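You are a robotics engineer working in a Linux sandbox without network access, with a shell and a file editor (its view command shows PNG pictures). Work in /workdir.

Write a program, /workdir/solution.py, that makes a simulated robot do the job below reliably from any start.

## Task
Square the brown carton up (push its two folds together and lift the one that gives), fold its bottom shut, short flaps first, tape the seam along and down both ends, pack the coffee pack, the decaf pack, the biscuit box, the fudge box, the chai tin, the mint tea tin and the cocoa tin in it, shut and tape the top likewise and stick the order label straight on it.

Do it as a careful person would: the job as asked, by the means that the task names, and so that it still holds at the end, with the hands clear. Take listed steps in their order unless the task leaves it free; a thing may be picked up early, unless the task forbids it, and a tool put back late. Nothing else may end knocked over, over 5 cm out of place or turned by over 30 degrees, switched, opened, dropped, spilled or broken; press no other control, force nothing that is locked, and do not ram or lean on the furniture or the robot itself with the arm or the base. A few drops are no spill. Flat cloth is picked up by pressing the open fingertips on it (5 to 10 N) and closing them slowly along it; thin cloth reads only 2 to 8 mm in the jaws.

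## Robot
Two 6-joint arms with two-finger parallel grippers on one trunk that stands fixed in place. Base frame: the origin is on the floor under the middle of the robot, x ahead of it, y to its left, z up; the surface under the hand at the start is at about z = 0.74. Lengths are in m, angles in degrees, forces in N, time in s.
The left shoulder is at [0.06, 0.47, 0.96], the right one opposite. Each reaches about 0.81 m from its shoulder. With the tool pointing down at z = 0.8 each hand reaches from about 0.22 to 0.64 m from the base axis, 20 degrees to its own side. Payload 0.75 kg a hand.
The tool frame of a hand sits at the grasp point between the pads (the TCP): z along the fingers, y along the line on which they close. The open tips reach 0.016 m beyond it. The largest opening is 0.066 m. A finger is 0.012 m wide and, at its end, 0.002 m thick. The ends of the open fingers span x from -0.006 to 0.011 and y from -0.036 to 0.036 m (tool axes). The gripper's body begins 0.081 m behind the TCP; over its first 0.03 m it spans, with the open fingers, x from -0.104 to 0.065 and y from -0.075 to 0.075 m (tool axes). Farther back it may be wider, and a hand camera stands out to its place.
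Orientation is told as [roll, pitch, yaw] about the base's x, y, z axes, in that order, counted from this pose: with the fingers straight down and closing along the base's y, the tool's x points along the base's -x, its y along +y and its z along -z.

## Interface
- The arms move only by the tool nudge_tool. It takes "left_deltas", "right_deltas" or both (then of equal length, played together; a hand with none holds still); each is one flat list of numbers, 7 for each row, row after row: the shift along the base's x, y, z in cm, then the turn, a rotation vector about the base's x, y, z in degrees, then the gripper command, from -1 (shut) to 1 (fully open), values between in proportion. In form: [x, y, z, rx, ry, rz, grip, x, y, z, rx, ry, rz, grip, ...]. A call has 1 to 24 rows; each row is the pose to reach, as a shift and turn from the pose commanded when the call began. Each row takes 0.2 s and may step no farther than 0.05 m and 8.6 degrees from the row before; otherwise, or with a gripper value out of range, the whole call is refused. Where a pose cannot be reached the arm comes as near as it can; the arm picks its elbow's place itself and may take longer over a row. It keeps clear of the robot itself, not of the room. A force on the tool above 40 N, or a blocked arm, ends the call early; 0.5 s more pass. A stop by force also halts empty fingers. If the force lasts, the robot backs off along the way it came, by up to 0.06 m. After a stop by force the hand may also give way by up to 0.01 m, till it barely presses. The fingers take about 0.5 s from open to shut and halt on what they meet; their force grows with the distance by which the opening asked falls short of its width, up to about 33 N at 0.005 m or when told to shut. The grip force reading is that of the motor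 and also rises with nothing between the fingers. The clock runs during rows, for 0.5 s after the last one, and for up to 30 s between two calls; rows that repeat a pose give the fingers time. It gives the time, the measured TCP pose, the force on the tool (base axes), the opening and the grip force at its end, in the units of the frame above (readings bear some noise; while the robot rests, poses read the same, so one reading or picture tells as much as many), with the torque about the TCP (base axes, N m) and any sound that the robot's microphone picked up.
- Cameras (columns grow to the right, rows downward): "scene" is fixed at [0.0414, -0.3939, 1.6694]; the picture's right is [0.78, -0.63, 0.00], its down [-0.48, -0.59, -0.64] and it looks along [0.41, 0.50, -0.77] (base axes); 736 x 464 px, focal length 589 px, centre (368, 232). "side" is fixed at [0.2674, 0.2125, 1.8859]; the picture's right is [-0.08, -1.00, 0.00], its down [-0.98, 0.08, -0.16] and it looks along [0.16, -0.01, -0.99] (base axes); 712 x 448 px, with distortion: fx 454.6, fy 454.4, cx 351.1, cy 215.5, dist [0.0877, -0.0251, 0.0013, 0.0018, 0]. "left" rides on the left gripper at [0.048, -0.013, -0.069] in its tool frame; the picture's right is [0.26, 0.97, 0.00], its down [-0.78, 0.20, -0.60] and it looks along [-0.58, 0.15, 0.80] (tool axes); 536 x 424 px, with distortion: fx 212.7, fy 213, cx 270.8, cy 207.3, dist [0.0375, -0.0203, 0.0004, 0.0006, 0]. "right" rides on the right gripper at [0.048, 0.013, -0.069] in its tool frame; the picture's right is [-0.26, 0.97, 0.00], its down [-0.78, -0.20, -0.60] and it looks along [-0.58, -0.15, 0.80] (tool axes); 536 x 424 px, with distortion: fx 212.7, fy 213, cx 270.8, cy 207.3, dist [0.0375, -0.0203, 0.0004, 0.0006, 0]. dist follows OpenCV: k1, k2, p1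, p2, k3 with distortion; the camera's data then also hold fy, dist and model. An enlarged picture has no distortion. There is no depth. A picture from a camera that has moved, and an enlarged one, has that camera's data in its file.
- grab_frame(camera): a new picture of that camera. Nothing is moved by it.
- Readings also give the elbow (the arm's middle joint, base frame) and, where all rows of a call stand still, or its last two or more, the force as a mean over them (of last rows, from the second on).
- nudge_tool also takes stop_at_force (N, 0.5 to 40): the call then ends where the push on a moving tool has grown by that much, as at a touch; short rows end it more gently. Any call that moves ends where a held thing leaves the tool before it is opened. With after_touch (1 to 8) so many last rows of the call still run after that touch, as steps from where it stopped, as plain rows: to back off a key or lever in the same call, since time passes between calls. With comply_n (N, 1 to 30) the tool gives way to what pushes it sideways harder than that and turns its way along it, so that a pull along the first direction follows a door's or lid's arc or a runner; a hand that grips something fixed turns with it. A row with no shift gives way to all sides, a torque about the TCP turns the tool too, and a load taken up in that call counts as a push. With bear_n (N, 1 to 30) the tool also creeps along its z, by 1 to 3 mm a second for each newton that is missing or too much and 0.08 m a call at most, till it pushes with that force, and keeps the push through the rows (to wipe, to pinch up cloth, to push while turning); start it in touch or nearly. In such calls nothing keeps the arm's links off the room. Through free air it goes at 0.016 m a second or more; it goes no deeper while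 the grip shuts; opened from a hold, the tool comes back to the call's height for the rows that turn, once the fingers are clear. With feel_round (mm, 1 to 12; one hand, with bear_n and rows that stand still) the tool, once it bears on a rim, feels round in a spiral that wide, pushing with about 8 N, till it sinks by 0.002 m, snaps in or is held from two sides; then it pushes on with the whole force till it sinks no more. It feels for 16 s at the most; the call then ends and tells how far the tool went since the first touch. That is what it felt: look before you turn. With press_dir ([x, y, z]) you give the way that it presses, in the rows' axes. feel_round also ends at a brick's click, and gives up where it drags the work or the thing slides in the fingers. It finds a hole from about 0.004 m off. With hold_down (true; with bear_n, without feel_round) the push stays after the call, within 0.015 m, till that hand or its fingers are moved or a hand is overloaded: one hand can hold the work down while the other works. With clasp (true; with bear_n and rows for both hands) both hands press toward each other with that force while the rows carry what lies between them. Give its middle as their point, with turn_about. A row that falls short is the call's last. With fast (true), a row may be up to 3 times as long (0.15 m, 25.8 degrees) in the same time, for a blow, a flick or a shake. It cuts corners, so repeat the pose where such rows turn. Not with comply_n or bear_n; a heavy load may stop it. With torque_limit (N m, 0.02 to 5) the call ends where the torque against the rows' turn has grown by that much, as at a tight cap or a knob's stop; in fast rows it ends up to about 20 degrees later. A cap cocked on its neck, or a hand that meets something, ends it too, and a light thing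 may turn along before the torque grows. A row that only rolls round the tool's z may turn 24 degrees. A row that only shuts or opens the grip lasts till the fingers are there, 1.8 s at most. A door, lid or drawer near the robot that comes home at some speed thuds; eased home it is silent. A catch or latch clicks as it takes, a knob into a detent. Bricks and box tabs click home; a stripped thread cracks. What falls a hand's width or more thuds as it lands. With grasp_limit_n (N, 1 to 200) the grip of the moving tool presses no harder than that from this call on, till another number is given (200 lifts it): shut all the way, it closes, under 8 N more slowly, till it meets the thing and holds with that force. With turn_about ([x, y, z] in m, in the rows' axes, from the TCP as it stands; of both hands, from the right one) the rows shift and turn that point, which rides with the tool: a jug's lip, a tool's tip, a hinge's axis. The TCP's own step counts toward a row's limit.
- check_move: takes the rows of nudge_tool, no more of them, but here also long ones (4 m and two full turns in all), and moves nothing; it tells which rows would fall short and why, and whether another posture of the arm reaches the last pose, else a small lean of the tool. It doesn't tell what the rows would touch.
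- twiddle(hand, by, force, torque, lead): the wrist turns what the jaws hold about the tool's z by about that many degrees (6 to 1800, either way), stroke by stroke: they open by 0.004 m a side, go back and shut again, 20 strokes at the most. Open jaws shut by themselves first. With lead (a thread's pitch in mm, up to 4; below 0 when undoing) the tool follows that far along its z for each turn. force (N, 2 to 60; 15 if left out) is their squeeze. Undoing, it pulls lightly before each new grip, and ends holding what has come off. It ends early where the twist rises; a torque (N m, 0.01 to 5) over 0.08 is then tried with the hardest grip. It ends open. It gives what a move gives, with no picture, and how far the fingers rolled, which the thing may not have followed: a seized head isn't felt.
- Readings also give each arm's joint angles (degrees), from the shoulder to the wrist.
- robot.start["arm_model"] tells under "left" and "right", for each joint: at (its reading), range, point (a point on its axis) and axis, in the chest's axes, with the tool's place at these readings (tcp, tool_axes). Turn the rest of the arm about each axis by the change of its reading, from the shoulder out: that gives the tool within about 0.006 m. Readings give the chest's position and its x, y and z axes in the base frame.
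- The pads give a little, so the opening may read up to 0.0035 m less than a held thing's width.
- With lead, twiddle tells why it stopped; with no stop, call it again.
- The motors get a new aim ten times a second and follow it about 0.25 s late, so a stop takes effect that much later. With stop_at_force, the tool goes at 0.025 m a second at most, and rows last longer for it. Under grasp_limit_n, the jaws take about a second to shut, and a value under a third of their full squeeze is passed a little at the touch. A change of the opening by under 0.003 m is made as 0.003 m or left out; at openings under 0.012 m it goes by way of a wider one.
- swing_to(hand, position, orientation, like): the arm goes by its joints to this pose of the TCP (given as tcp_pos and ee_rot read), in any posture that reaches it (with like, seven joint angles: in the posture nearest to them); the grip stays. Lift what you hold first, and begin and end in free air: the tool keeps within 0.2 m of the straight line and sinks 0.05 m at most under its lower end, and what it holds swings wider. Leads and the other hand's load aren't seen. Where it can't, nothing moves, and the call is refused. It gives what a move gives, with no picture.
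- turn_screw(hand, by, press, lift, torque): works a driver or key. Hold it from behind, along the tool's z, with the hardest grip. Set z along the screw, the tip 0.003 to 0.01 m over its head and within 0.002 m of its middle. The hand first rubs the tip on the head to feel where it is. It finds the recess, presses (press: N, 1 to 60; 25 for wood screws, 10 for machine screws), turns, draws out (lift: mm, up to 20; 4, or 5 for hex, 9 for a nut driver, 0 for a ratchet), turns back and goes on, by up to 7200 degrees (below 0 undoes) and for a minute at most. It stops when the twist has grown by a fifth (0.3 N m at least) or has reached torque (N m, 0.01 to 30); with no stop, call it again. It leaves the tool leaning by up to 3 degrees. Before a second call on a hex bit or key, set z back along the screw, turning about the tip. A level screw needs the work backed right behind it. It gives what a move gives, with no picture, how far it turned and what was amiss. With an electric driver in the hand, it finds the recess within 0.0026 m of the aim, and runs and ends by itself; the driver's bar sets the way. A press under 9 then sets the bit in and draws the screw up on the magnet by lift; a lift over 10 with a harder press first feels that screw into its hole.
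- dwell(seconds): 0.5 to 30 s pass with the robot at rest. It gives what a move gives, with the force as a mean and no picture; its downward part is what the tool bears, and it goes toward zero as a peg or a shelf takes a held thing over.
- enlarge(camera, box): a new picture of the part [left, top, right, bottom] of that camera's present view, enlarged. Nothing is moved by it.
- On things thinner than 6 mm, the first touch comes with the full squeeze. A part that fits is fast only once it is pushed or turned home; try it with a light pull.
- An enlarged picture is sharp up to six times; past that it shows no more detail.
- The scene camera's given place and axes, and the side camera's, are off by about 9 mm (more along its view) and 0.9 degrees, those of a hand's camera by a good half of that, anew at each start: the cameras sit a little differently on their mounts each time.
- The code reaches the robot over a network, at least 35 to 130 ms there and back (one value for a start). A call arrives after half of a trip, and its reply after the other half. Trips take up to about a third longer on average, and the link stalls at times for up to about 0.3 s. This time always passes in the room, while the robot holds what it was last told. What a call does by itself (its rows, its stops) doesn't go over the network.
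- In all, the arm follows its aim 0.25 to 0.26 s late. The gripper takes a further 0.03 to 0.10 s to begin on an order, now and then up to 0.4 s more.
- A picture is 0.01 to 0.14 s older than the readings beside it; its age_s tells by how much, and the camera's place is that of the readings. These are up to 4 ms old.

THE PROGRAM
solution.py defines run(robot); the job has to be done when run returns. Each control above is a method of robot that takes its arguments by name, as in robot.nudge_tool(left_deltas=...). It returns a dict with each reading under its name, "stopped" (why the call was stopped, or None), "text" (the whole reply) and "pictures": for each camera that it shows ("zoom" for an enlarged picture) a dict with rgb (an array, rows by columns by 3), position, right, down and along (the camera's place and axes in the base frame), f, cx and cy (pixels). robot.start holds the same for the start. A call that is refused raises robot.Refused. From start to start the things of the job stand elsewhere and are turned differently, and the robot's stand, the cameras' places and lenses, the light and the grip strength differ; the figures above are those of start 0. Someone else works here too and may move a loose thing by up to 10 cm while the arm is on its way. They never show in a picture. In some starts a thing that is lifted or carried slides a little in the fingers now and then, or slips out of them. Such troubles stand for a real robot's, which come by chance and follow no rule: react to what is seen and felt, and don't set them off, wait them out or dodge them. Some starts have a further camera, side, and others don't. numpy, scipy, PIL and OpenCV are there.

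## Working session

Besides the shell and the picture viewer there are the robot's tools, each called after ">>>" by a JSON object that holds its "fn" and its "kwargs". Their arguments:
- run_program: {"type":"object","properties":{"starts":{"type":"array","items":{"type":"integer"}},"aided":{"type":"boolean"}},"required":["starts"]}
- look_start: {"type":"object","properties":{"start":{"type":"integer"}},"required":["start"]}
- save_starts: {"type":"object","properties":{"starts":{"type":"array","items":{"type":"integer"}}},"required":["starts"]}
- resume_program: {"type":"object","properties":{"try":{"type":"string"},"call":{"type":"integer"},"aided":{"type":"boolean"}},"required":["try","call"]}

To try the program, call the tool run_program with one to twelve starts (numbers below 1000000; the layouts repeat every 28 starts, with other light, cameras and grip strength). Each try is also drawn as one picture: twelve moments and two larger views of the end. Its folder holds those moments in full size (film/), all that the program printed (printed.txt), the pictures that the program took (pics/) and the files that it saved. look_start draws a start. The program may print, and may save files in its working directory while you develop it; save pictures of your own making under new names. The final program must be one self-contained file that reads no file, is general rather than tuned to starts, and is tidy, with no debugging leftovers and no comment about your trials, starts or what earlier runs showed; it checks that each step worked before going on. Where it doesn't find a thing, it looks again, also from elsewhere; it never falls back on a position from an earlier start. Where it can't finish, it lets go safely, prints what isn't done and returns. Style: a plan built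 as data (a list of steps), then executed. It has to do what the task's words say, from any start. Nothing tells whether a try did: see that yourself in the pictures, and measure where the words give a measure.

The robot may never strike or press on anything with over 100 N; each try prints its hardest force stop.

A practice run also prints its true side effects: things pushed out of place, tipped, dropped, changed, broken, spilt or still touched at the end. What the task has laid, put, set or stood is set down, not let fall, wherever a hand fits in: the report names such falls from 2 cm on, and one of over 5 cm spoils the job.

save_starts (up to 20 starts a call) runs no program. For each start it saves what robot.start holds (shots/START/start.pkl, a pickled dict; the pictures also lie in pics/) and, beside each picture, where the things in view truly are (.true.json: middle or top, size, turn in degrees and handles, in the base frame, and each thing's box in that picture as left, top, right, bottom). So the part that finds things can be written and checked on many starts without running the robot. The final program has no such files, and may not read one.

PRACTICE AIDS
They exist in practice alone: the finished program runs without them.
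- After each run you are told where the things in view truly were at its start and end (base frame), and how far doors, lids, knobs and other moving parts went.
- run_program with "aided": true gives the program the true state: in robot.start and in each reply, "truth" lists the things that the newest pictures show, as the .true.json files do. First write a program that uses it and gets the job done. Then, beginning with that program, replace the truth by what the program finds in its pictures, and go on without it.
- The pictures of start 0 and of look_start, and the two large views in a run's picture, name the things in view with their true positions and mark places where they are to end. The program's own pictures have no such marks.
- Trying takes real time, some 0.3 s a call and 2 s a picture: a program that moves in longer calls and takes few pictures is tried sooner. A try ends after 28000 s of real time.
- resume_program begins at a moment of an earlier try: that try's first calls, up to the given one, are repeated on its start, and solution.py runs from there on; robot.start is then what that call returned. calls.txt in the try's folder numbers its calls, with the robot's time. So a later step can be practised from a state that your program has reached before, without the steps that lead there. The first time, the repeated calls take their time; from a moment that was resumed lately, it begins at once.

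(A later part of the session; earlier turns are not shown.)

```bash
cd /workdir; cat src/pack.py src/label.py src/plan.py
```

```text
# ---------------------------------------------------------------- the job: packing

PACKING_YAW, FLOOR, WORK_RADIUS = -55, -0.0965, 0.165
SLOTS = {"coffee pack": (-0.055, 0.058), "decaf pack": (0.055, 0.058), "biscuit box": (-0.045, -0.058), "fudge box": (0.06, -0.058),
         "chai tin": (0.06, -0.003), "mint tea tin": (0, -0.003), "cocoa tin": (-0.06, -0.003)}


def way_down(pose):
    """The poses by which a hand comes to a good."""
    return [pose.back(0.08).shifted(0.025 * Z), pose.back(0.022).shifted(0.015 * Z), pose]


def pushed_round(item, end, side, angle):
    """A good's pose once a push on a long side, near an end, has turned it so far."""
    pivot = -end * X * (0.27 * norm(item.size[:2])) ** 2 / (item.size[0] / 2 - 0.011)
    return item.pose.turned(Z, -end * side * angle, item.pose @ pivot)


def way_round(item, end, side, angle, axes):
    """The poses by which shut fingers with these axes push a good round."""
    def hand(share, off=0.0, up=0.0):
        pose = pushed_round(item, end, side, angle * share)
        off += 0.006 + max(0.0, 0.014 * side * pose.R[:, 1] @ axes[:, 2] / -axes[2, 2])
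        return fingertip(pose @ (item.size * vec(end / 2, side / 2, 1) + vec(-0.011 * end, side * off, up - 0.014)), axes)
    return [hand(0, 0.01, 0.03).back(0.06), hand(0, 0.01, 0.025), hand(0, 0.01), *map(hand, np.linspace(0, 1, 5)), hand(1, 0.008, 0.02).back(0.05)]


def way_along(item, shift, axes):
    """The poses by which shut fingers with these axes draw a good along by its top."""
    hand = lambda share, up=0.0: fingertip(item.pose @ (Z * (item.size[2] + 0.002 + up)) + share * shift, axes)
    return [hand(0, 0.03).back(0.05), hand(0, 0.03), hand(0, 0.012), *map(hand, (0, 0, 0.5, 1)), hand(1, 0.03).back(0.03)]


def way_in(arm, top, item, grasp):
    """The best way of a good from above the carton into its slot, with its score; goods along a wall go in tilted."""
    (x, y), options = SLOTS[item.name], []
    row = round(y / 0.06)
    for yaw, tilt, dx in product((0, 180), (20, 24, 26, 28) if row else (0,), (0, -0.008, 0.008)):
        slot = Pose((x + dx, y, FLOOR + 0.003), rot(Z, yaw)).turned(X, row * tilt, vec(0, y - row * item.size[1] / 2, FLOOR + 0.003))
        hull = slot @ grasp @ HAND_HULL
        gaps = (vec(LENGTH, WIDTH) / 2 - np.abs(hull[:, :2])).min(1) + 0.005 * (HAND_HULL[:, 2] < -0.1)  # what comes later only brushes the flaps aside
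        fit = gaps[hull[:, 2] < FLAP + 0.012].min()
        if fit > 0.005:
            low = top @ slot @ grasp
            above = [low.shifted(0.22 * Z).turned(np.cross(low.p - arm.shoulder, Z), turn) for turn in (0, 10, 20, 30)]
            way = [next((pose for pose in above if arm.slack(pose) > 5), above[-1]), low.shifted(0.11 * Z), low]
            options.append((less(ease(arm, way, enough=6), abs(dx) / 0.01 - dx * np.sign(x) / 0.02 + tilt / 15 - min(fit, 0.014) / 0.0015), way))
    return max((option for option in options if option[0] is not None), key=lambda option: option[0], default=None)


def packing_carton():
    """The carton as it is to stand for packing."""
    carton = Carton()
    carton.lying = False
    carton.arrange(np.r_[SPOT, PACKING_YAW, 90, np.full(4, 90), np.zeros(4)])
    return carton


class Packer(Taper):
    """Moves the goods."""

    def picks(self, item, blocks, pose=None):
        """The free ways to take a good by its long sides: (score, (arm, the good's turn that the grasp is told in, grasp))."""
        spare = 0.4 * (item.size[0] - item.size[1])
        for arm in self.arms:
            room = self.rig.clearance(arm, 0.064, blocks)
            for along, tilt, yaw in product({0.0, -spare, spare}, (0, -12, 12, -24, 24, -33, 33, -41, 41, -48, 48), range(0, 360, item.period)):
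                turn, grasp = Pose(R=rot(Z, yaw)), fingertip(vec(along, 0, item.size[2] - 0.018), tool_axes(lean(tilt, 0), Y))
                way = way_down((pose or item.pose) @ turn @ grasp)
                score = ease(arm, way[::-1]) and room(way[0]) > 0.01 and ease(arm, way[:0:-1], room, 8)
                if score:
                    yield score - abs(along) / 0.01 - 2 * (tilt / 30) ** 2, (arm, turn, grasp)

    def nudges(self, item, blocks):
        """The free ways to draw or turn a good on the table, best so that it can then be gripped: (score, (arm, way, force, its pose then))."""
        arm = min(self.arms, key=lambda arm: norm(item.pose.p - arm.shoulder))
        room, out = self.rig.clearance(arm, 0, blocks), math.degrees(math.atan2(*(item.pose.p - arm.shoulder)[1::-1]))
        shifts = [-length * heading(out + aside) for length, aside in product((0.05, 0.09, 0.13), (0, 30, -30, 55, -55))]
        moves = [(item.pose.shifted(shift), partial(way_along, item, shift), 2 * unit(shift) - 4 * Z, norm(shift) / 0.05) for shift in shifts]
        moves += [(pushed_round(item, *manner), partial(way_round, item, *manner), np.zeros(3), 3 + manner[2] / 30)
                  for manner in product((1, -1), (1, -1), (25, 40, 55, 70))]
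        for pose, way_for, force, cost in moves:
            gap = gap_to(blocks[1:], np.vstack([item.pose.toward(pose, share) @ item.balls[:, :3] for share in (0.5, 0.75, 1)]))
            then = sorted(score for score, _ in self.picks(item, blocks, pose)) if gap > 0.03 else []
            gain = then[-1] + min(len(then), 12) / 2 if then else -60 * norm(pose.p - arm.shoulder)
            for tilt, roll in product((15, 25, 33, 41), (1, -1)) if then or (gap > 0.03 and force.any()) else []:
                way = way_for(tool_axes(lean(tilt, out), roll * heading(out + 90)))
                score = ease(arm, way) and ease(arm, way, room, 6)
                if score:
                    yield score + gain + min(gap, 0.06) / 0.005 - tilt / 8 - cost, (arm, way, force, pose)

    def plan_packing(self, item, carton):
        """The best pick that takes a good straight into a carton, if there is one."""
        best = (-np.inf, None)
        for score, (arm, turn, grasp) in sorted(self.picks(item, self.obstacles(item, self.carton) + carton.bulk()), key=lambda pick: -pick[0]):
            way = score + 16 > best[0] and way_in(arm, carton.top, item, grasp)
            if way and score + way[0] > best[0]:
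                best = (score + way[0], (arm, turn, grasp))
        return best[1]

    def lift(self, item, choose):
        """Takes a good up by the pick that `choose` gives; gives the arm that has it."""
        rig = self.rig

        def plan():
            arm, turn, grasp = pick = choose()
            self.stand_back(rig.other(arm))
            return {arm: way_down(item.pose @ turn @ grasp)[:2]}, pick

        arm, turn, grasp = self.approach(item, plan)
        way = way_down(item.pose @ turn @ grasp)
        rig.move(arm, way[1], way[2], speed=0.08)
        if not -0.008 < rig.grip(arm, 0, hold=9, grasp_limit_n=12) - item.size[1] < 0.007:
            raise Failed("the %s isn't between the fingers" % item.name)
        item.on_table = False
        arm.carry(item, grasp.inv())
        rig.push(arm, way[1], way[0], speed=0.1)
        return arm

    def nudge(self, item):
        """Draws or turns a good with a fingertip to where it can be gripped."""
        rig = self.rig

        def plan():
            arm, way, force, pose = best_of(self.nudges(item, self.obstacles(item)), "reach the " + item.name)
            self.stand_back(rig.other(arm))
            return {arm: way[:2]}, (arm, [item.pose.inv() @ hand for hand in way], force, pose)

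        arm, way, force, pose = self.approach(item, plan)
        way = [item.pose @ hand for hand in way]
        rig.grip(arm, 0, grasp_limit_n=200)
        rig.move(arm, way[1], way[2], speed=0.06)
        rig.push(arm, *way[3:], load=[force * Z] + [force] * (len(way) - 5) + [np.zeros(3)], speed=0.04)
        item.arrange(place_of(pose))
        self.find(item)

    def spare_place(self, arm, busy):
        """The hand's way to a free place, outside some circles, from where the good that it holds can be packed."""
        item, carton, blocks = arm.holds, self.carton, self.obstacles()[1:]
        room, came_from = self.rig.clearance(arm, 0.066, blocks), item.state
        busy = busy + [(SPOT, WORK_RADIUS + 0.06)] + [(carton.state[:2] + (0, y), 0.13) for y in (-0.3, 0.17) if carton.lying]
        spots = [vec(x, y, TABLE) for x in np.arange(0.29, 0.63, 0.025) for y in np.arange(-0.45, 0.56, 0.025)
                 if all(norm(at - (x, y)) > radius for at, radius in busy)]
        cost = lambda spot: (norm(spot[:2] - came_from[:2]) - 5 * min(gap_to(blocks, [spot]), 0.09)
                             + 3 * max(0.55, min(norm((spot - other.shoulder)[:2]) for other in self.arms)))
        for spot in sorted(spots, key=cost)[:80]:
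            for yaw in range(0, 360, 30):
                item.arrange([*spot[:2], yaw])
                way = way_down(item.pose @ arm.in_hand.inv())
                free = gap_to(blocks, item.pose @ item.balls[:, :3]) > 0.045 and ease(arm, way[::-1])
                if free and (ease(arm, way, room) or 0) > 7 and self.plan_packing(item, packing_carton()):
                    return way
        raise Failed("there is no place for the " + item.name)

    def put_aside(self, arm, *busy):
        way = self.spare_place(arm, list(busy))
        self.rig.travel({arm: way[:2]})
        self.rig.settle(arm)
        self.set_down(arm, way[2], 0.066)
        self.rig.move(arm, way[1], way[0], speed=0.12)

    def can_move(self, item, blocks):
        return any(self.picks(item, blocks)) or any(self.nudges(item, blocks))

    def fetch(self, item):
        """Brings a good to where it is out of the way and easier to pack from, or else the neighbour that hems it in."""
        busy = []
        if not self.can_move(item, self.obstacles(item)):
            busy.append((item.state[:2], 0.25))
            near = sorted((other for other in self.goods.values() if other is not item and other.on_table and other.gap(item.state) < 0.2
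                           and self.can_move(other, self.obstacles(other))), key=lambda other: other.gap(item.state))
            item = next((other for other in near if self.can_move(item, self.obstacles(item, other))), (near + [item])[0])
        if any(self.picks(item, self.obstacles(item))):
            self.put_aside(self.lift(item, lambda: best_of(self.picks(item, self.obstacles(item)), "take the " + item.name)), *busy)
        else:
            self.nudge(item)

    def in_the_way(self):
        """The goods that lie where the carton is to be worked on, or that no hand could get at once it stands there."""
        blocks = ROOM + packing_carton().bulk()
        return [item for item in self.goods.values() if item.gap(SPOT) < WORK_RADIUS or not self.can_move(item, blocks)]

    def make_room(self):
        for item in self.in_the_way():
            for _ in range(3):
                if item in self.in_the_way():
                    self.fetch(item)

    def has_room(self):
        return not self.in_the_way()

    def lower(self, arm, above, low):
        """Lowers a good into the carton in short steps, and a little aside if it or the hand meets something; gives where to let go."""
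        x, y = np.sign(np.round(SLOTS[arm.holds.name], 2))
        for aside in ((0, 0, 0), (-x, -y or 1, 0), (-x, -2 * y or -1, 0)):
            shift = 0.006 * self.carton.top.R @ aside
            self.rig.move(arm, above.shifted(shift), speed=0.12)
            self.rig.settle(arm)
            for height in (0.08, 0.06, 0.04, 0.02):
                self.rig.move(arm, low.shifted(shift + height * Z), speed=0.1)
                if arm.pose.p[2] - arm.aim.p[2] > 0.009:
                    break
            else:
                return low.shifted(shift)
        if arm.pose.p[2] - low.p[2] > 0.04:
            raise Failed("the %s doesn't go down into the carton" % arm.holds.name)
        return arm.aim

    def pack(self, name):
        rig, item, carton = self.rig, self.goods[name], self.carton

        def choose():
            for _ in range(4):
                pick = self.plan_packing(item, carton)
                if pick:
                    return pick
                self.fetch(item)
            raise Failed("there is no way to pack the " + name)

        arm = self.lift(item, choose)
        way = way_in(arm, carton.top, item, arm.in_hand.inv())[1]
        rig.travel({arm: way[:1]})
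        if not self.confirm(carton, [rig.look(rig.other(arm))]):
            raise Failed("the carton has moved")
        low = self.lower(arm, *way[1:])
        upright = (low @ arm.in_hand).R[:, 2]
        self.set_down(arm, low, 0.066 if upright[2] < 0.99 else item.size[1] + 0.008)
        item.on_table = False
        rig.push(arm, low.shifted(0.022 * upright), way[1], way[0], speed=0.12)

    def sees_inside(self, item):
        """Looks down into the carton for a good."""
        floor = self.carton.top @ Pose(FLOOR * Z)
        for arm in self.arms:
            for x, y, z in ((0, 0.01, 0.34), (-0.05, 0.04, 0.33), (0.03, 0.07, 0.33)):
                pose = self.rig.vantage(arm, floor.p, [floor.p + vec(x, y * arm.side, z)])
                if pose:
                    self.rig.travel({arm: [pose, pose]}, grip=1)
                    views = [self.rig.look(arm)]
                    for area in (around(floor @ (*SLOTS[item.name], 0), 0.02), around(floor.p, 0.11)):
                        place, fit = search(views, item, area)
                        if fit > 0.4 and np.all(np.abs(floor.inv() @ vec(*place[:2], TABLE))[:2] < (LENGTH / 2 - 0.01, WIDTH / 2 - 0.01)):
                            return True
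            self.stand_back(arm)
        return False

    def is_packed(self, name):
        """Looks for a good where it was left, in the carton or on the table, and if it isn't seen there, in the other place."""
        item = self.goods[name]
        here, there = (self.seek, self.sees_inside) if item.on_table else (self.sees_inside, self.seek)
        if not here(item) and there(item):
            item.on_table = not item.on_table
        return not item.on_table
# ---------------------------------------------------------------- the job: the label

LABEL_PLACE = Pose((0, -0.043, BOARD / 2))  # on the carton's top, beside the seam
LABEL_BEND = vec(-0.019, 0, 0)  # where the label bends when its free end is raised


class Labeller(Packer):
    """Takes the label from its feeder and sticks it on."""

    def take_label(self):
        """Pinches the label's free end, bending it up, and peels the label off its feeder."""
        rig, right, label = self.rig, self.right, self.label
        sheet = lambda: label.pose @ Pose(label.size[2] * Z)
        beside = lambda frame, grip, *way: [frame @ Pose((x, 0, z)) @ grip for x, z in way]
        coming, leaving = [(-0.08, 0.05), (-0.04, -0.012), (-0.004, -0.012)], [(-0.02, 0.004), (-0.07, 0.045), (-0.09, 0.105)]

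        def plan():
            room, options = rig.clearance(right, 0.03, self.obstacles(label)), []
            for tilt, skew, roll in product((30, 35, 42), (10, -10, 20, -20, 30, -30), (1, -1)):
                grip = Pose(LABEL_BEND, rot(Y, tilt)) @ fingertip(-0.022 * X, rot(Z, skew) @ tool_axes(X, roll * Z))
                scores = [ease(right, beside(sheet(), grip, *coming, *leaving), room),
                          ease(right, beside(self.carton.top @ LABEL_PLACE, grip, (0.024, 0.1), (0, 0), (-0.06, 0.04)))]
                options.append((less(all(scores) and sum(scores) or None, abs(tilt - 35) / 3 + abs(skew) / 10), grip))
            grip = best_of(options, "take the label")
            return {right: beside(sheet(), grip, coming[0])}, grip

        self.stand_back(self.left)
        grip = self.approach(label, plan)
        rig.move(right, right.aim, right.aim, *beside(sheet(), grip, coming[1]), grip=jaws(0.03), speed=0.1, grasp_limit_n=200)
        rig.settle(right)
        rig.move(right, *beside(sheet(), grip, coming[2]), speed=0.05)
        rig.settle(right)
        rig.push(right, sheet() @ grip, grip=-1, hold=3)
        right.carry(label, (Pose(label.size[2] * Z) @ grip).inv())
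        rig.push(right, *beside(sheet(), grip, *leaving))

    def stick_label(self):
        """Lays the hanging label down from its far end, holds it with one finger while the other hand lets go, and smooths it."""
        rig, left, right = self.rig, self.left, self.right
        place = lambda: self.carton.top @ LABEL_PLACE
        grip = Pose(-self.label.size[2] * Z) @ right.in_hand.inv()
        hand = lambda *way: [place() @ Pose((x, 0, z)) @ grip for x, z in way]
        finger = lambda x, z=0.0: place() @ fingertip(vec(x, 0, z), tool_axes(lean(52, -80), -X))
        rig.travel({right: hand((0.024, 0.11))}, speed=0.15, spin=30)
        if not self.confirm(self.carton, [rig.look(left)]):
            self.watch(left)
        rig.move(right, *hand((0.024, 0.077)), speed=0.1)
        rig.settle(right)
        rig.push(right, *hand((0.024, 0.052), (0.008, 0.027), (-0.001, 0.007)))
        right.carry()
        rig.travel({left: [finger(0.03, 0.05), finger(0.03, 0.015)]}, grip=-1)
        rig.settle(left)
        rig.push(left, finger(0.03), load=-8 * Z)
        rig.grip(right, 0.01, hold=2)
        rig.push(right, *hand((-0.016, 0.007), (-0.034, 0.009), (-0.064, 0.04)))
        rig.move(left, finger(0.03, 0.03))
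        self.stand_back(right)
        rig.move(left, finger(0.045, 0.015))
        rig.push(left, finger(0.045), finger(0.0), finger(-0.045), load=-8 * Z)
        rig.move(left, finger(-0.045, 0.05))

    def is_labelled(self):
        """Whether the label lies flat and straight on the carton's top."""
        self.stand_back(*self.arms)
        views, top = [self.rig.look(arm) for arm in self.arms], self.carton.top @ Pose(Z * BOARD / 2)
        stuck = order_label(top.p[2] - TABLE)
        if not self.pick_out(stuck, views, around(top.p, 0.1)):
            return False
        return abs(wrap(stuck.state[2] - self.carton.state[2], 90)) < 6
# ---------------------------------------------------------------- the plan


class Job(Labeller):
    def let_go(self):
        """Draws the hands back from whatever they are at, and sets down what they still hold."""
        rig = self.rig
        for arm in self.arms:
            if arm.holds and arm.holds is not self.label and rig.grip(arm, 0, hold=9) < 0.01:
                arm.holds.on_table = True
                arm.carry()
            if not arm.holds:
                rig.grip(arm, max(0.04, arm.opening), grasp_limit_n=200)
            room, pose = rig.clearance(arm, arm.opening), arm.aim
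            ways = [[pose.back(0.05).shifted(0.03 * Z)], [pose.shifted(0.06 * Z)], [pose.back(0.04)], [pose.shifted(0.1 * Z), pose.shifted(0.2 * Z)],
                    [pose.shifted(0.025 * X + 0.01 * Z), pose.shifted(0.03 * X + 0.08 * Z)]]
            way = max((way for way in ways if ease(arm, way)), default=[pose],
                      key=lambda way: min(room(way[-1]), 0.02) + min(room(pose.toward(way[0], 0.5)), 0.01))
            rig.move(arm, *way, speed=0.1)
        for arm in self.arms:
            if arm.holds in self.goods.values():
                self.put_aside(arm)
        if not self.gun.on_table:
            self.put_gun()

    def recover(self):
        self.let_go()
        if self.carton.pose:
            self.watch()


SHUT_AND_TAPE = [(Job.fold_long,), (Job.take_gun,), (Job.tape,), (Job.put_gun,)]
# stages: what is to be done, the steps that do it, and the check that tells whether it is
PLAN = [
    ("find the things", [(Job.survey,)], (Job.are_found,)),
    ("make room for the carton", [(Job.make_room,)], (Job.has_room,)),
    ("square the carton up", [(Job.square,)], (Job.is_square,)),
    ("stand it up", [(Job.stand_up,)], (Job.is_standing,)),
    ("fold the bottom's short flaps", [(Job.shift, 90, 0.02), (Job.fold_short, 150, (45, 0))], (Job.are_folded, SHORT, 70)),
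    ("shut and tape the bottom", [(Job.shift, -18, 0.02), *SHUT_AND_TAPE], (Job.is_taped,)),
    ("turn the carton over", [(Job.turn_over,)], (Job.is_open_side_up,)),
    *[("pack the " + name, [(Job.watch,), (Job.shift, PACKING_YAW, 0.003), (Job.pack, name)], (Job.is_packed, name)) for name in SLOTS],
    ("fold the top's short flaps", [(Job.watch,), (Job.shift, -68, 0.003), (Job.fold_short, 122, (32, 8))], (Job.are_folded, SHORT, 55)),
    ("fold a long flap over them", [(Job.trap_short,)], (Job.are_folded, LONG[:1], 25)),
    ("shut and tape the top", [(Job.shift, -18, 0.003), *SHUT_AND_TAPE], (Job.is_taped,)),
    ("stick the label on", [(Job.take_label,), (Job.stick_label,)], (Job.is_labelled,)),
]
TRIES = 4


def do_stage(job, name, steps, check):
    """Does a stage's steps till its check is passed; after a mishap, the check tells whether they are still needed."""
    call = lambda step, *arguments: step(job, *arguments)
    for job.attempt in range(TRIES):
        try:
            if job.attempt:
                job.recover()
                if call(*check):
                    return True
            for step in steps:
                call(*step)
            if call(*check):
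                return True
            print("%s: it didn't work" % name)
        except (Failed, job.rig.robot.Refused) as trouble:
            print("%s: %s" % (name, trouble))
    return False


def run(robot):
    job = Job(robot)
    for done, stage in enumerate(PLAN):
        if not do_stage(job, *stage):
            print("Not done: " + "; ".join(name for name, _, _ in PLAN[done:]))
            try:
                job.let_go()
            except (Failed, robot.Refused) as trouble:
                print("letting go: %s" % trouble)
            return
    print("Done.")
```

```bash
cd /workdir; cat src/core.py src/rig.py
```

```text
import math
import re
from functools import partial
from itertools import product
import numpy as np
import cv2
from scipy.spatial.transform import Rotation
from scipy.spatial import ConvexHull

# ---------------------------------------------------------------- geometry

X, Y, Z = np.eye(3)
DOWN = np.diag([-1.0, 1.0, -1.0])


def vec(*a):
    return np.array(a, float)


def unit(v):
    v = np.asarray(v, float)
    return v / np.linalg.norm(v)


def norm(v):
    return float(np.linalg.norm(v))


def from_turn(v):
    """The rotation of a rotation vector in degrees."""
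    return cv2.Rodrigues(np.radians(v))[0]


def rot(axis, deg):
    return from_turn(unit(axis) * deg)


def turn_of(R):
    """The rotation vector of a rotation, in degrees."""
    return np.degrees(Rotation.from_matrix(R).as_rotvec())


def heading(deg):
    return vec(math.cos(math.radians(deg)), math.sin(math.radians(deg)), 0.0)


def wrap(deg, period=360.0):
    return (deg + period / 2) % period - period / 2


class Pose:
    """A rigid transform: a point and three axes (the columns of R)."""

    def __init__(self, p=(0, 0, 0), R=None):
        self.p = np.array(p, float)
        self.R = np.eye(3) if R is None else np.array(R, float)

    def __matmul__(self, other):
        if isinstance(other, Pose):
            return Pose(self.p + self.R @ other.p, self.R @ other.R)
        return np.asarray(other, float) @ self.R.T + self.p

    def inv(self):
        return Pose(-self.R.T @ self.p, self.R.T)

    def shifted(self, d):
        return Pose(self.p + d, self.R)

    def back(self, distance):
        return self.shifted(-distance * self.R[:, 2])

    def turned(self, axis, deg, about=None):
        about = self.p if about is None else about
        Q = rot(axis, deg)
        return Pose(about + Q @ (self.p - about), Q @ self.R)

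    def toward(self, other, t):
        return Pose(self.p + t * (other.p - self.p), from_turn(t * turn_of(other.R @ self.R.T)) @ self.R)

    def gap(self, other):
        return norm(other.p - self.p), norm(turn_of(other.R @ self.R.T))

    def is_near(self, other, distance, angle):
        return bool(np.all(np.array(self.gap(other)) < (distance, angle)))


def tool_axes(along, closing):
    """Tool axes with the fingers along one direction, closing as near as can be along another."""
    z = unit(along)
    y = unit(closing - z * np.dot(closing, z))
    return np.column_stack([np.cross(y, z), y, z])


def lean(tilt, toward):
    """A direction tilted from straight down toward a heading."""
    return heading(toward) * math.sin(math.radians(tilt)) - Z * math.cos(math.radians(tilt))


def fingertip(point, axes, off=0.0):
    """The tool pose that has a fingertip, so far off the middle along the closing line, at a point."""
    return Pose(point - axes @ vec(0.0025, off, 0.016), axes)


def jaws(width):
    """The gripper command for an opening."""
    return float(np.clip(width / 0.033 - 1, -1, 1))


# ---------------------------------------------------------------- arms

UPPER_ARM, UPPER_BEND, FOREARM, HAND = 0.3059, 11.31, 0.300, 0.200
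JOINT_DRAG = vec(0.13, 0.62, 0.40, 0.28, 0.18, 0.22)  # degrees by which friction holds each joint back
JOINT_STIFFNESS = vec(1.25, 5.5, 4.8, 1.0, 2.1, 0.8)  # N m for each degree
MOST_GIVE = 7.0  # degrees; a joint that lags more counts as blocked
# the corners of the hand's rail, its two cameras and its motor, in tool axes
HAND_HULL = np.array([[x, y, z] for x in (-0.02, 0.02) for y in (-0.075, -0.04, 0.04, 0.075) for z in (-0.081, -0.111)]
                     + [[0.065, y, z] for y in (-0.025, 0.025) for z in (-0.06, -0.095)]
                     + [[x, y, z] for x in (-0.104, -0.065) for y in (-0.025, 0.025) for z in (-0.095, -0.145)]
                     + [[x, y, z] for x in (-0.035, 0.035) for y in (-0.035, 0.035) for z in (-0.14, -0.19, -0.235)])
# balls (x, y, z, radius) that cover one finger, counted from its pad, and the rest of the hand, in tool axes
FINGER_BALLS = np.array([[0.0025, 0.001, 0.011, 0.006], [0.002, 0.006, -0.012, 0.010], [0, 0.011, -0.036, 0.014], [0, 0.015, -0.06, 0.019]])
HAND_BALLS = np.array([[0, y, -0.098, 0.026] for y in (-0.055, -0.02, 0.02, 0.055)]
                      + [[0.045, 0, -0.078, 0.028], [-0.082, 0, -0.12, 0.035], [-0.045, 0, -0.11, 0.02],
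                         [0, 0, -0.14, 0.042], [0, 0, -0.19, 0.045], [0, 0, -0.22, 0.048]])
BEAM_FRONT, BEAM_TOP, SHOULDER_RADIUS = 0.174, 0.85, 0.095  # the beam that carries the arms, and their feet on it
JOINT_RANGE = np.array([[-175, 175], [-104, 70], [2, 178], [-175, 175], [-105, 126], [-175, 175]], float)


class Arm:
    """One arm: its kinematics, its last reading and the pose that it is told to hold."""

    def __init__(self, name, start):
        self.name = name
        self.side = 1.0 if name == "left" else -1.0
        self.shoulder = np.array(start["arm_model"][name]["point"][1]) + start["chest position"]
        self.offsets, self.lens = np.zeros(6), Pose()
        self.grey = self.clear = self.tips = None
        self.read(start)
        self.aim, self.sent = self.pose, self.told
        self.sag, self.sense, self.load = np.zeros(6), np.zeros(6), np.zeros(3)
        self.grip = 1.0 if self.opening > 0.06 else -1.0
        self.carry()

    def carry(self, thing=None, in_hand=None):
        """Notes what the hand holds and its pose in tool axes, and so its shape, its weight and the point that it pushes with."""
        self.holds, self.in_hand = thing, in_hand
        if thing:
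            self.carried = np.column_stack([in_hand @ thing.balls[:, :3], thing.balls[:, 3]])
            self.weight, self.centre, self.contact = thing.weight, in_hand @ thing.centre, in_hand @ thing.contact
        else:
            self.carried, self.weight, self.centre, self.contact = np.zeros((0, 4)), 0.0, np.zeros(3), np.zeros(3)

    def read(self, reply):
        get = lambda key: reply[self.name + "_" + key]
        self.told = Pose(get("tcp_pos"), Rotation.from_euler("xyz", get("ee_rot"), degrees=True).as_matrix() @ DOWN)
        self.joints = np.delete(np.array(get("joint angles"), float), 2)
        self.pose = self.correction(self.joints) @ self.told
        self.force = np.array(get("force"), float)
        self.torque = np.array(get("ft_torque"), float)
        self.opening = get("opening")

    def correction(self, q):
        """What the joints' offsets do to the tool's pose in this posture."""
        return self.chain(q + self.offsets)[2] @ self.chain(q)[2].inv()

    def posture(self, pose, near):
        """The joint readings, nearest to the given ones, at which the tool truly has this pose."""
        q = min(self.postures(pose)[0], key=lambda q: np.abs(wrap(q - near)).sum())
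        return q - self.offsets

    def give(self, q, force):
        """By how much the joints give way when the tool pushes with a force and bears what it carries."""
        if not (force.any() or self.weight):
            return np.zeros(6)
        work = lambda tool: (tool @ self.contact) @ force + (tool @ self.centre)[2] * self.weight
        at = work(self.chain(q)[2])
        give = vec(*[work(self.chain(q + step)[2]) - at for step in np.degrees(1e-4) * np.eye(6)]) / 1e-4 / JOINT_STIFFNESS
        return give * MOST_GIVE / max(MOST_GIVE, np.abs(give).max())

    def order(self, pose, force, before):
        """The pose to command, so that the tool truly gets to this one and pushes there with a force, and its posture."""
        q = self.posture(pose, before)
        self.sense = np.clip(self.sense + wrap(q - before) / 0.1, -1, 1)
        lead = self.chain(q + JOINT_DRAG * self.sense + self.give(q, force))[2] @ self.chain(q + self.offsets)[2].inv()
        order = lead @ pose
        return Pose(order.p + self.sag[:3], from_turn(self.sag[3:]) @ order.R), q

    def learn_sag(self):
        """Takes what a free move fell short by as the arm's sag."""
        miss = np.r_[self.aim.p - self.pose.p, turn_of(self.aim.R @ self.pose.R.T)]
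        most = vec(0.012, 0.012, 0.03, 6, 6, 6)
        self.sag = np.clip(self.sag + 0.8 * miss, -most, most)

    def felt(self):
        """The force on the point of contact, from the joints' torques less their friction and the weight carried."""
        q = self.joints + self.offsets
        tool = self.chain(q)[2]
        moved = [self.chain(q + step)[2] for step in np.degrees(1e-4) * np.eye(6)]
        rates = lambda point: np.array([other @ point - tool @ point for other in moved]) / 1e-4
        spins = np.radians([turn_of(other.R @ tool.R.T) for other in moved]) / 1e-4
        friction = JOINT_DRAG * JOINT_STIFFNESS
        torques = rates(np.zeros(3)) @ self.force + spins @ self.torque + rates(self.centre)[:, 2] * self.weight + friction * self.sense
        trust = 1 / (friction * (1 - 0.7 * np.abs(self.sense)))
        return np.linalg.lstsq(np.vstack([rates(self.contact) * trust[:, None], np.eye(3) / 10]), np.r_[torques * trust, 0, 0, 0], rcond=None)[0]

    def slack(self, pose):
        """How many degrees (or thrice as many millimetres) the arm has to spare at this pose; below 0 it can't take it."""
        (q, _), span = self.postures(pose)
        q, hull = q - self.offsets, pose @ HAND_HULL
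        beam = min(np.maximum(hull[:, 0] - BEAM_FRONT, hull[:, 2] - BEAM_TOP).min(),
                   np.maximum(np.hypot(*(hull - self.shoulder)[:, :2].T) - SHOULDER_RADIUS, hull[:, 2] - self.shoulder[2] - 0.04).min())
        return min((q - JOINT_RANGE[:, 0]).min(), (JOINT_RANGE[:, 1] - q).min(), q[4] - 8,
                   (UPPER_ARM + FOREARM - 0.003 - span) / 0.003, beam / 0.003)

    def chain(self, q):
        """The elbow, the wrist and the tool pose at these joint angles."""
        base = rot(Z, -self.side * q[0])
        elbow = self.shoulder + base @ rot(Y, q[1] + UPPER_BEND) @ Z * UPPER_ARM
        fore = base @ rot(Y, q[1] + q[2])
        wrist = elbow + fore @ Z * FOREARM
        R = fore @ rot(Z, -self.side * q[3]) @ rot(Y, q[4]) @ rot(Z, -self.side * q[5])
        return elbow, wrist, Pose(wrist + R @ Z * HAND, R)

    def balls(self, q, opening, laden=True):
        """Balls that cover the arm at these joint angles, and what it carries."""
        elbow, wrist, tool = self.chain(q)
        finger = FINGER_BALLS + vec(0, opening / 2, 0, 0)
        hand = np.vstack([finger, finger * vec(1, -1, 1, 1), HAND_BALLS] + [self.carried] * laden)
        share = np.linspace(0.2, 1, 5)[:, None]
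        links = np.vstack([self.shoulder + share * (elbow - self.shoulder), wrist + share * (elbow - wrist)])
        return np.vstack([tool @ hand[:, :3], links]), np.r_[hand[:, 3], np.full(len(links), 0.045)]

    def postures(self, pose):
        """The two sets of joint angles (elbow up) that give a tool pose, and how far the wrist is stretched out."""
        w = pose.p - pose.R[:, 2] * HAND - self.shoulder
        span = norm(w)
        d = min(max(span, 0.05), UPPER_ARM + FOREARM - 1e-6)
        yaw = math.degrees(math.atan2(w[1], w[0]))
        lean = math.degrees(math.atan2(math.hypot(w[0], w[1]), w[2]))
        inner = math.degrees(math.acos((UPPER_ARM ** 2 + d * d - FOREARM ** 2) / (2 * UPPER_ARM * d)))
        bend = math.degrees(math.acos((d * d - UPPER_ARM ** 2 - FOREARM ** 2) / (2 * UPPER_ARM * FOREARM)))
        q1, q2 = lean - inner - UPPER_BEND, bend + UPPER_BEND
        M = (rot(Z, yaw) @ rot(Y, q1 + q2)).T @ pose.R
        b = math.degrees(math.acos(min(1.0, max(-1.0, M[2, 2]))))
        a = math.degrees(math.atan2(M[1, 2], M[0, 2]))
        c = math.degrees(math.atan2(M[2, 1], -M[2, 0]))
        s = -self.side
        return [vec(s * yaw, q1, q2, wrap(s * a), b, wrap(s * c)),
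                vec(s * yaw, q1, q2, wrap(s * a + 180), -b, wrap(s * c + 180))], span
# ---------------------------------------------------------------- moving

ROW_TIME, MOST_ROWS, ROW_LIMIT = 0.2, 24, vec(0.049, 8.5)
JOINT_SWEEP = vec(1, 1, 1, 0.6, 0.6, 0.55)  # how much each joint moves the hand, by comparison
EASY_RANGE = np.array([[-90, 110], [-60, 62], [50, 160], [-165, 165], [15, 118], [-168, 168]], float)


class Failed(Exception):
    """A step can't be done."""


class Overload(Failed):
    """A move was stopped by force; it has the rows that are left, {arm: [(pose, grip, force), ...]}."""

    def __init__(self, why, rows):
        super().__init__(why)
        self.rows = rows


class Rig:
    """Moves the two arms along paths of absolute poses."""

    def __init__(self, robot, obstacles):
        self.robot, self.obstacles = robot, obstacles
        self.left, self.right = Arm("left", robot.start), Arm("right", robot.start)
        self.arms = [self.left, self.right]
        self.reply, self.sounds = robot.start, []

    def take(self, reply):
        """Takes in the readings and sounds of a reply; fails if the call was cut short."""
        self.reply = reply
        self.sounds += [sound for line in reply["text"].splitlines() if line.startswith("heard:") for sound in line[6:].replace(",", " ").split()]
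        for arm in self.arms:
            arm.read(reply)
        short = np.array(re.findall(r"short by ([\d.]+) m and ([\d.]+) degrees", reply["text"]), float).reshape(-1, 2)
        stopped = reply.get("stopped") or ("a pose was out of reach" if np.any(short > (0.012, 4)) else None)
        if stopped:
            for arm in self.arms:
                arm.aim, arm.sent, arm.sense, arm.load = arm.pose, arm.told, np.zeros(6), np.zeros(3)
            raise Failed(stopped)

    def other(self, arm):
        return self.arms[arm is self.left]

    def wait(self, seconds):
        self.take(self.robot.dwell(seconds=seconds))

    def play(self, rows, touching=(), **options):
        """Plays {arm: [(pose, grip, force), ...]}, all of one length."""
        orders = {}
        for arm, own in rows.items():
            q, orders[arm] = arm.posture(arm.aim if arm in touching else arm.pose, arm.joints), [arm.sent]
            for pose, _, force in own:
                order, q = arm.order(pose, force, q)
                orders[arm].append(order)
        steps = []
        for k in range(len(own)):
            n = math.ceil(max((np.array(o[k].gap(o[k + 1])) / ROW_LIMIT).max() for o in orders.values()) + 1e-9)
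            steps += [(k, (i + 1) / n) for i in range(n)]
        size = math.ceil(len(steps) / math.ceil(len(steps) / MOST_ROWS))
        for first in range(0, len(steps), size):
            args = dict(options)
            for arm, own in rows.items():
                numbers = args[arm.name + "_deltas"] = []
                for k, share in steps[first:first + size]:
                    order = orders[arm][k].toward(orders[arm][k + 1], share)
                    numbers += map(float, [*(100 * (order.p - arm.sent.p)), *turn_of(order.R @ arm.sent.R.T), own[k][1]])
                arm.sent, (arm.aim, arm.grip, arm.load) = order, own[k]
            try:
                self.take(self.robot.nudge_tool(**args))
            except Failed as stop:
                row = re.search(r"row (\d+).*force on the tool", str(stop))
                if not row:
                    raise
                k = steps[first + max(int(row[1]) - 2, 0)][0]
                raise Overload(str(stop), {arm: own[k:] for arm, own in rows.items()})
        for arm in rows:
            if arm not in touching:
                arm.learn_sag()

    def follow(self, paths, speed=0.2, spin=40.0, grips=None, loads=None, hold=0, tries=3, **options):
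        """Moves arms in step through {arm: [pose, ...]}, at so many m/s and degrees/s at most.

        `grips` and `loads` give an arm's gripper command and the force with which it is to push, for all of its poses or for each.
        The joints' friction adds to the force that is read, so a push that is stopped by force goes on more gently.
        """
        rows = {arm: [] for arm in paths}
        legs = max(len(p) for p in paths.values())
        filled = lambda first, rest: [first] + list(rest) + [rest[-1]] * (legs - len(rest))
        way = {arm: filled(arm.aim, p) for arm, p in paths.items()}
        load = {arm: filled(arm.load, np.atleast_2d((loads or {}).get(arm, np.zeros(3)))) for arm in paths}
        for k in range(legs):
            gaps = np.array([[*way[arm][k].gap(way[arm][k + 1]), norm(load[arm][k + 1] - load[arm][k])] for arm in paths])
            n = max(1, math.ceil((gaps / vec(speed, spin, 15.0)).max() / ROW_TIME - 1e-6))
            for arm in paths:
                grip = np.broadcast_to((grips or {}).get(arm, arm.grip), legs)[k]
                rows[arm] += [(way[arm][k].toward(way[arm][k + 1], t), grip, (1 - t) * load[arm][k] + t * load[arm][k + 1])
                              for t in np.arange(1, n + 1) / n]
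        for r in rows.values():
            r += [r[-1]] * hold
        pushing = {arm: [(arm.aim, arm.grip, arm.load)] for arm in self.arms if arm.load.any()}
        try:
            self.play(rows, **options)
        except Overload as stop:
            if tries == 1 or not any(own[0][2].any() for own in stop.rows.values()):
                raise
            poses, grips, forces = ({arm: [row[k] for row in own] for arm, own in {**pushing, **stop.rows}.items()} for k in range(3))
            self.follow(poses, min(speed, 0.06), spin, grips, {arm: 0.85 * np.array(own) for arm, own in forces.items()},
                        tries=tries - 1, **{**options, "touching": list(poses)})

    def move(self, arm, *poses, grip=None, load=None, **options):
        self.follow({arm: poses}, grips={} if grip is None else {arm: grip}, loads={} if load is None else {arm: load}, **options)

    def push(self, arm, *poses, speed=0.05, **options):
        """A move in touch with something."""
        self.move(arm, *poses, speed=speed, touching=[arm], **options)

    def settle(self, *arms, within=0.0015):
        """Trims free arms onto their aims."""
        for _ in range(3):
            off = [arm for arm in arms if norm(arm.aim.p - arm.pose.p) > within]
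            if off:
                self.follow({arm: [arm.aim] for arm in off})

    def grip(self, arm, width, hold=3, **options):
        """Opens or shuts the jaws where they are; gives the opening that they reach."""
        self.push(arm, arm.aim, grip=jaws(width), load=arm.load, hold=hold, **options)
        return arm.opening

    def clearance(self, arm, opening, blocks=None):
        """A function that gives the free room round an arm at some joint angles, or at a pose.

        That is for the bare arm among some blocks, or else for the arm and its load among all there is.
        """
        other = self.other(arm)
        others, radii = (np.zeros((0, 3)), np.zeros(0)) if blocks else other.balls(other.joints + other.offsets, other.opening)
        at, axes, half = (np.array(part) for part in zip(*[(pose.p, pose.R, np.array(size) / 2) for pose, size in blocks or self.obstacles()]))

        def room(q):
            points, own = arm.balls(arm.postures(q)[0][0] if isinstance(q, Pose) else q, opening, not blocks)
            beyond = np.abs((points - at[:, None]) @ axes) - half[:, None]
            apart = np.linalg.norm(np.maximum(beyond, 0), axis=2) + np.minimum(beyond.max(2), 0)
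            between = np.linalg.norm(points - others[:, None], axis=2) - radii[:, None] - 0.01
            return (np.vstack([apart, between]) - own).min()
        return room

    def route(self, arm, pose, opening, margin=0.025):
        """Joint angles along a free way to a pose, straight in the joint angles but for a detour or two; nothing if there is none."""
        room = self.clearance(arm, opening)
        first, last = arm.posture(arm.aim, arm.joints) + arm.offsets, arm.postures(pose)[0][0]
        ends = [(q, room(q) - 0.002) for q in (first, last)]
        steps = lambda a, b, size: np.linspace(a, b, 1 + math.ceil(np.abs((b - a) * JOINT_SWEEP).max() / size + 1e-6))[1:]
        needed = lambda q: min(margin, *[spare + 0.0008 * max(0, np.abs((q - end) * JOINT_SWEEP).max() - 3) for end, spare in ends])
        free = lambda a, b: all(room(q) > needed(q) for size in (12, 2.5) for q in steps(a, b, size))
        is_open = lambda q: (arm.chain(q)[1] - arm.shoulder) @ heading(-arm.side * q[0]) > 0.14 and room(q) > margin
        length = lambda way: np.linalg.norm(np.diff(way, axis=0) * JOINT_SWEEP, axis=1).sum()
        dice = np.random.default_rng(0)
        detour = lambda t, spread: np.clip(first + t * (last - first) + dice.normal(0, spread, 6) * vec(1, 1, 1, 1.3, 1.3, 2), *EASY_RANGE.T)
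        ways = [[first, last]] + sorted(([first, detour(dice.random(), dice.uniform(5, 30)), last] for _ in range(300)), key=length)
        ways += sorted(([first, detour(0.1, 20), detour(0.9, 20), last] for _ in range(600)), key=length)
        for way in ways:
            if all(map(is_open, way[1:-1])) and all(free(a, b) for a, b in zip(way, way[1:])):
                return np.vstack([first] + [steps(a, b, 1) for a, b in zip(way, way[1:])])
        return None

    def travel(self, paths, grip=None, speed=0.22, spin=40.0):
        """Takes arms clear of everything to the first poses of {arm: [pose, ...]}, and straight on through the others."""
        opening = lambda arm: max(arm.opening, 0.033 * (1 + (-1 if grip is None else grip)))
        ways = {arm: self.route(arm, path[0], opening(arm)) for arm, path in paths.items()}
        blocked = [arm for arm in ways if ways[arm] is None]
        if len(blocked) == len(ways):
            raise Failed("the %s hand has no free way" % blocked[0].name)
        ways = {arm: paced(arm, way, 0.9 * ROW_TIME * vec(speed, spin)) for arm, way in ways.items() if arm not in blocked}
        if blocked or (len(ways) == 2 and meet(ways)):
            for arm in sorted(paths, key=lambda arm: arm in blocked):
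                self.travel({arm: paths[arm]}, grip, speed, spin)
        else:
            self.follow({arm: [arm.chain(q)[2] for q in way[:-1]] + list(paths[arm]) for arm, way in ways.items()},
                        speed, spin, {} if grip is None else dict.fromkeys(ways, grip))

    def vantage(self, arm, target, eyes):
        """The handiest pose that has an arm's camera look at a target from one of some places, the first ones by choice."""
        room, options = self.clearance(arm, 0.066), []
        for rank, eye in enumerate(eyes):
            for roll in range(0, 360, 20):
                axes = tool_axes(target - eye, heading(roll)) @ rot(Y, 12)
                pose = Pose(eye - axes @ vec(0.048, -0.013 * arm.side, -0.069), axes)
                q, slack = arm.postures(pose)[0][0], arm.slack(pose)
                if slack > 3:
                    options.append((25 * rank + norm((q - arm.joints) * JOINT_SWEEP) / 2 - 2 * min(slack, 15), pose))
        for _, pose in sorted(options, key=lambda option: option[0]):
            if room(pose) > 0.03:
                return pose
        return None

    def look(self, arm):
        view = View(self.robot.grab_frame(camera=arm.name)["pictures"][arm.name], arm)
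        if arm.grey is not None:
            view.balance(arm.grey)
            view.clear = arm.clear
        return view


def gap_to(blocks, points):
    """How near some points come to some blocks."""
    return min(np.linalg.norm(np.maximum(np.abs(pose.inv() @ np.array(points)) - np.array(size) / 2, 0), axis=1).min() for pose, size in blocks)


def paced(arm, way, most):
    """Thins out the joint angles of a way, so that each step moves and turns the tool by about so much."""
    poses = [arm.chain(q)[2] for q in way]
    sizes = np.maximum([(np.array(a.gap(b)) / most).max() for a, b in zip(poses, poses[1:])], np.abs(np.diff(way, axis=0)).max(1) / 12)
    done = np.r_[0, np.cumsum(sizes)]
    return np.column_stack([np.interp(np.linspace(0, done[-1], math.ceil(done[-1] + 1e-6) + 1)[1:], done, joint) for joint in way.T])


def meet(ways):
    """Whether two arms come near each other when they go their ways in step."""
    for k in range(max(map(len, ways.values()))):
        (a, ra), (b, rb) = (arm.balls(way[min(k, len(way) - 1)], 0.066) for arm, way in ways.items())
        if (np.linalg.norm(a[:, None] - b, axis=2) - ra[:, None] - rb).min() < 0.03:
            return True
    return False
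```

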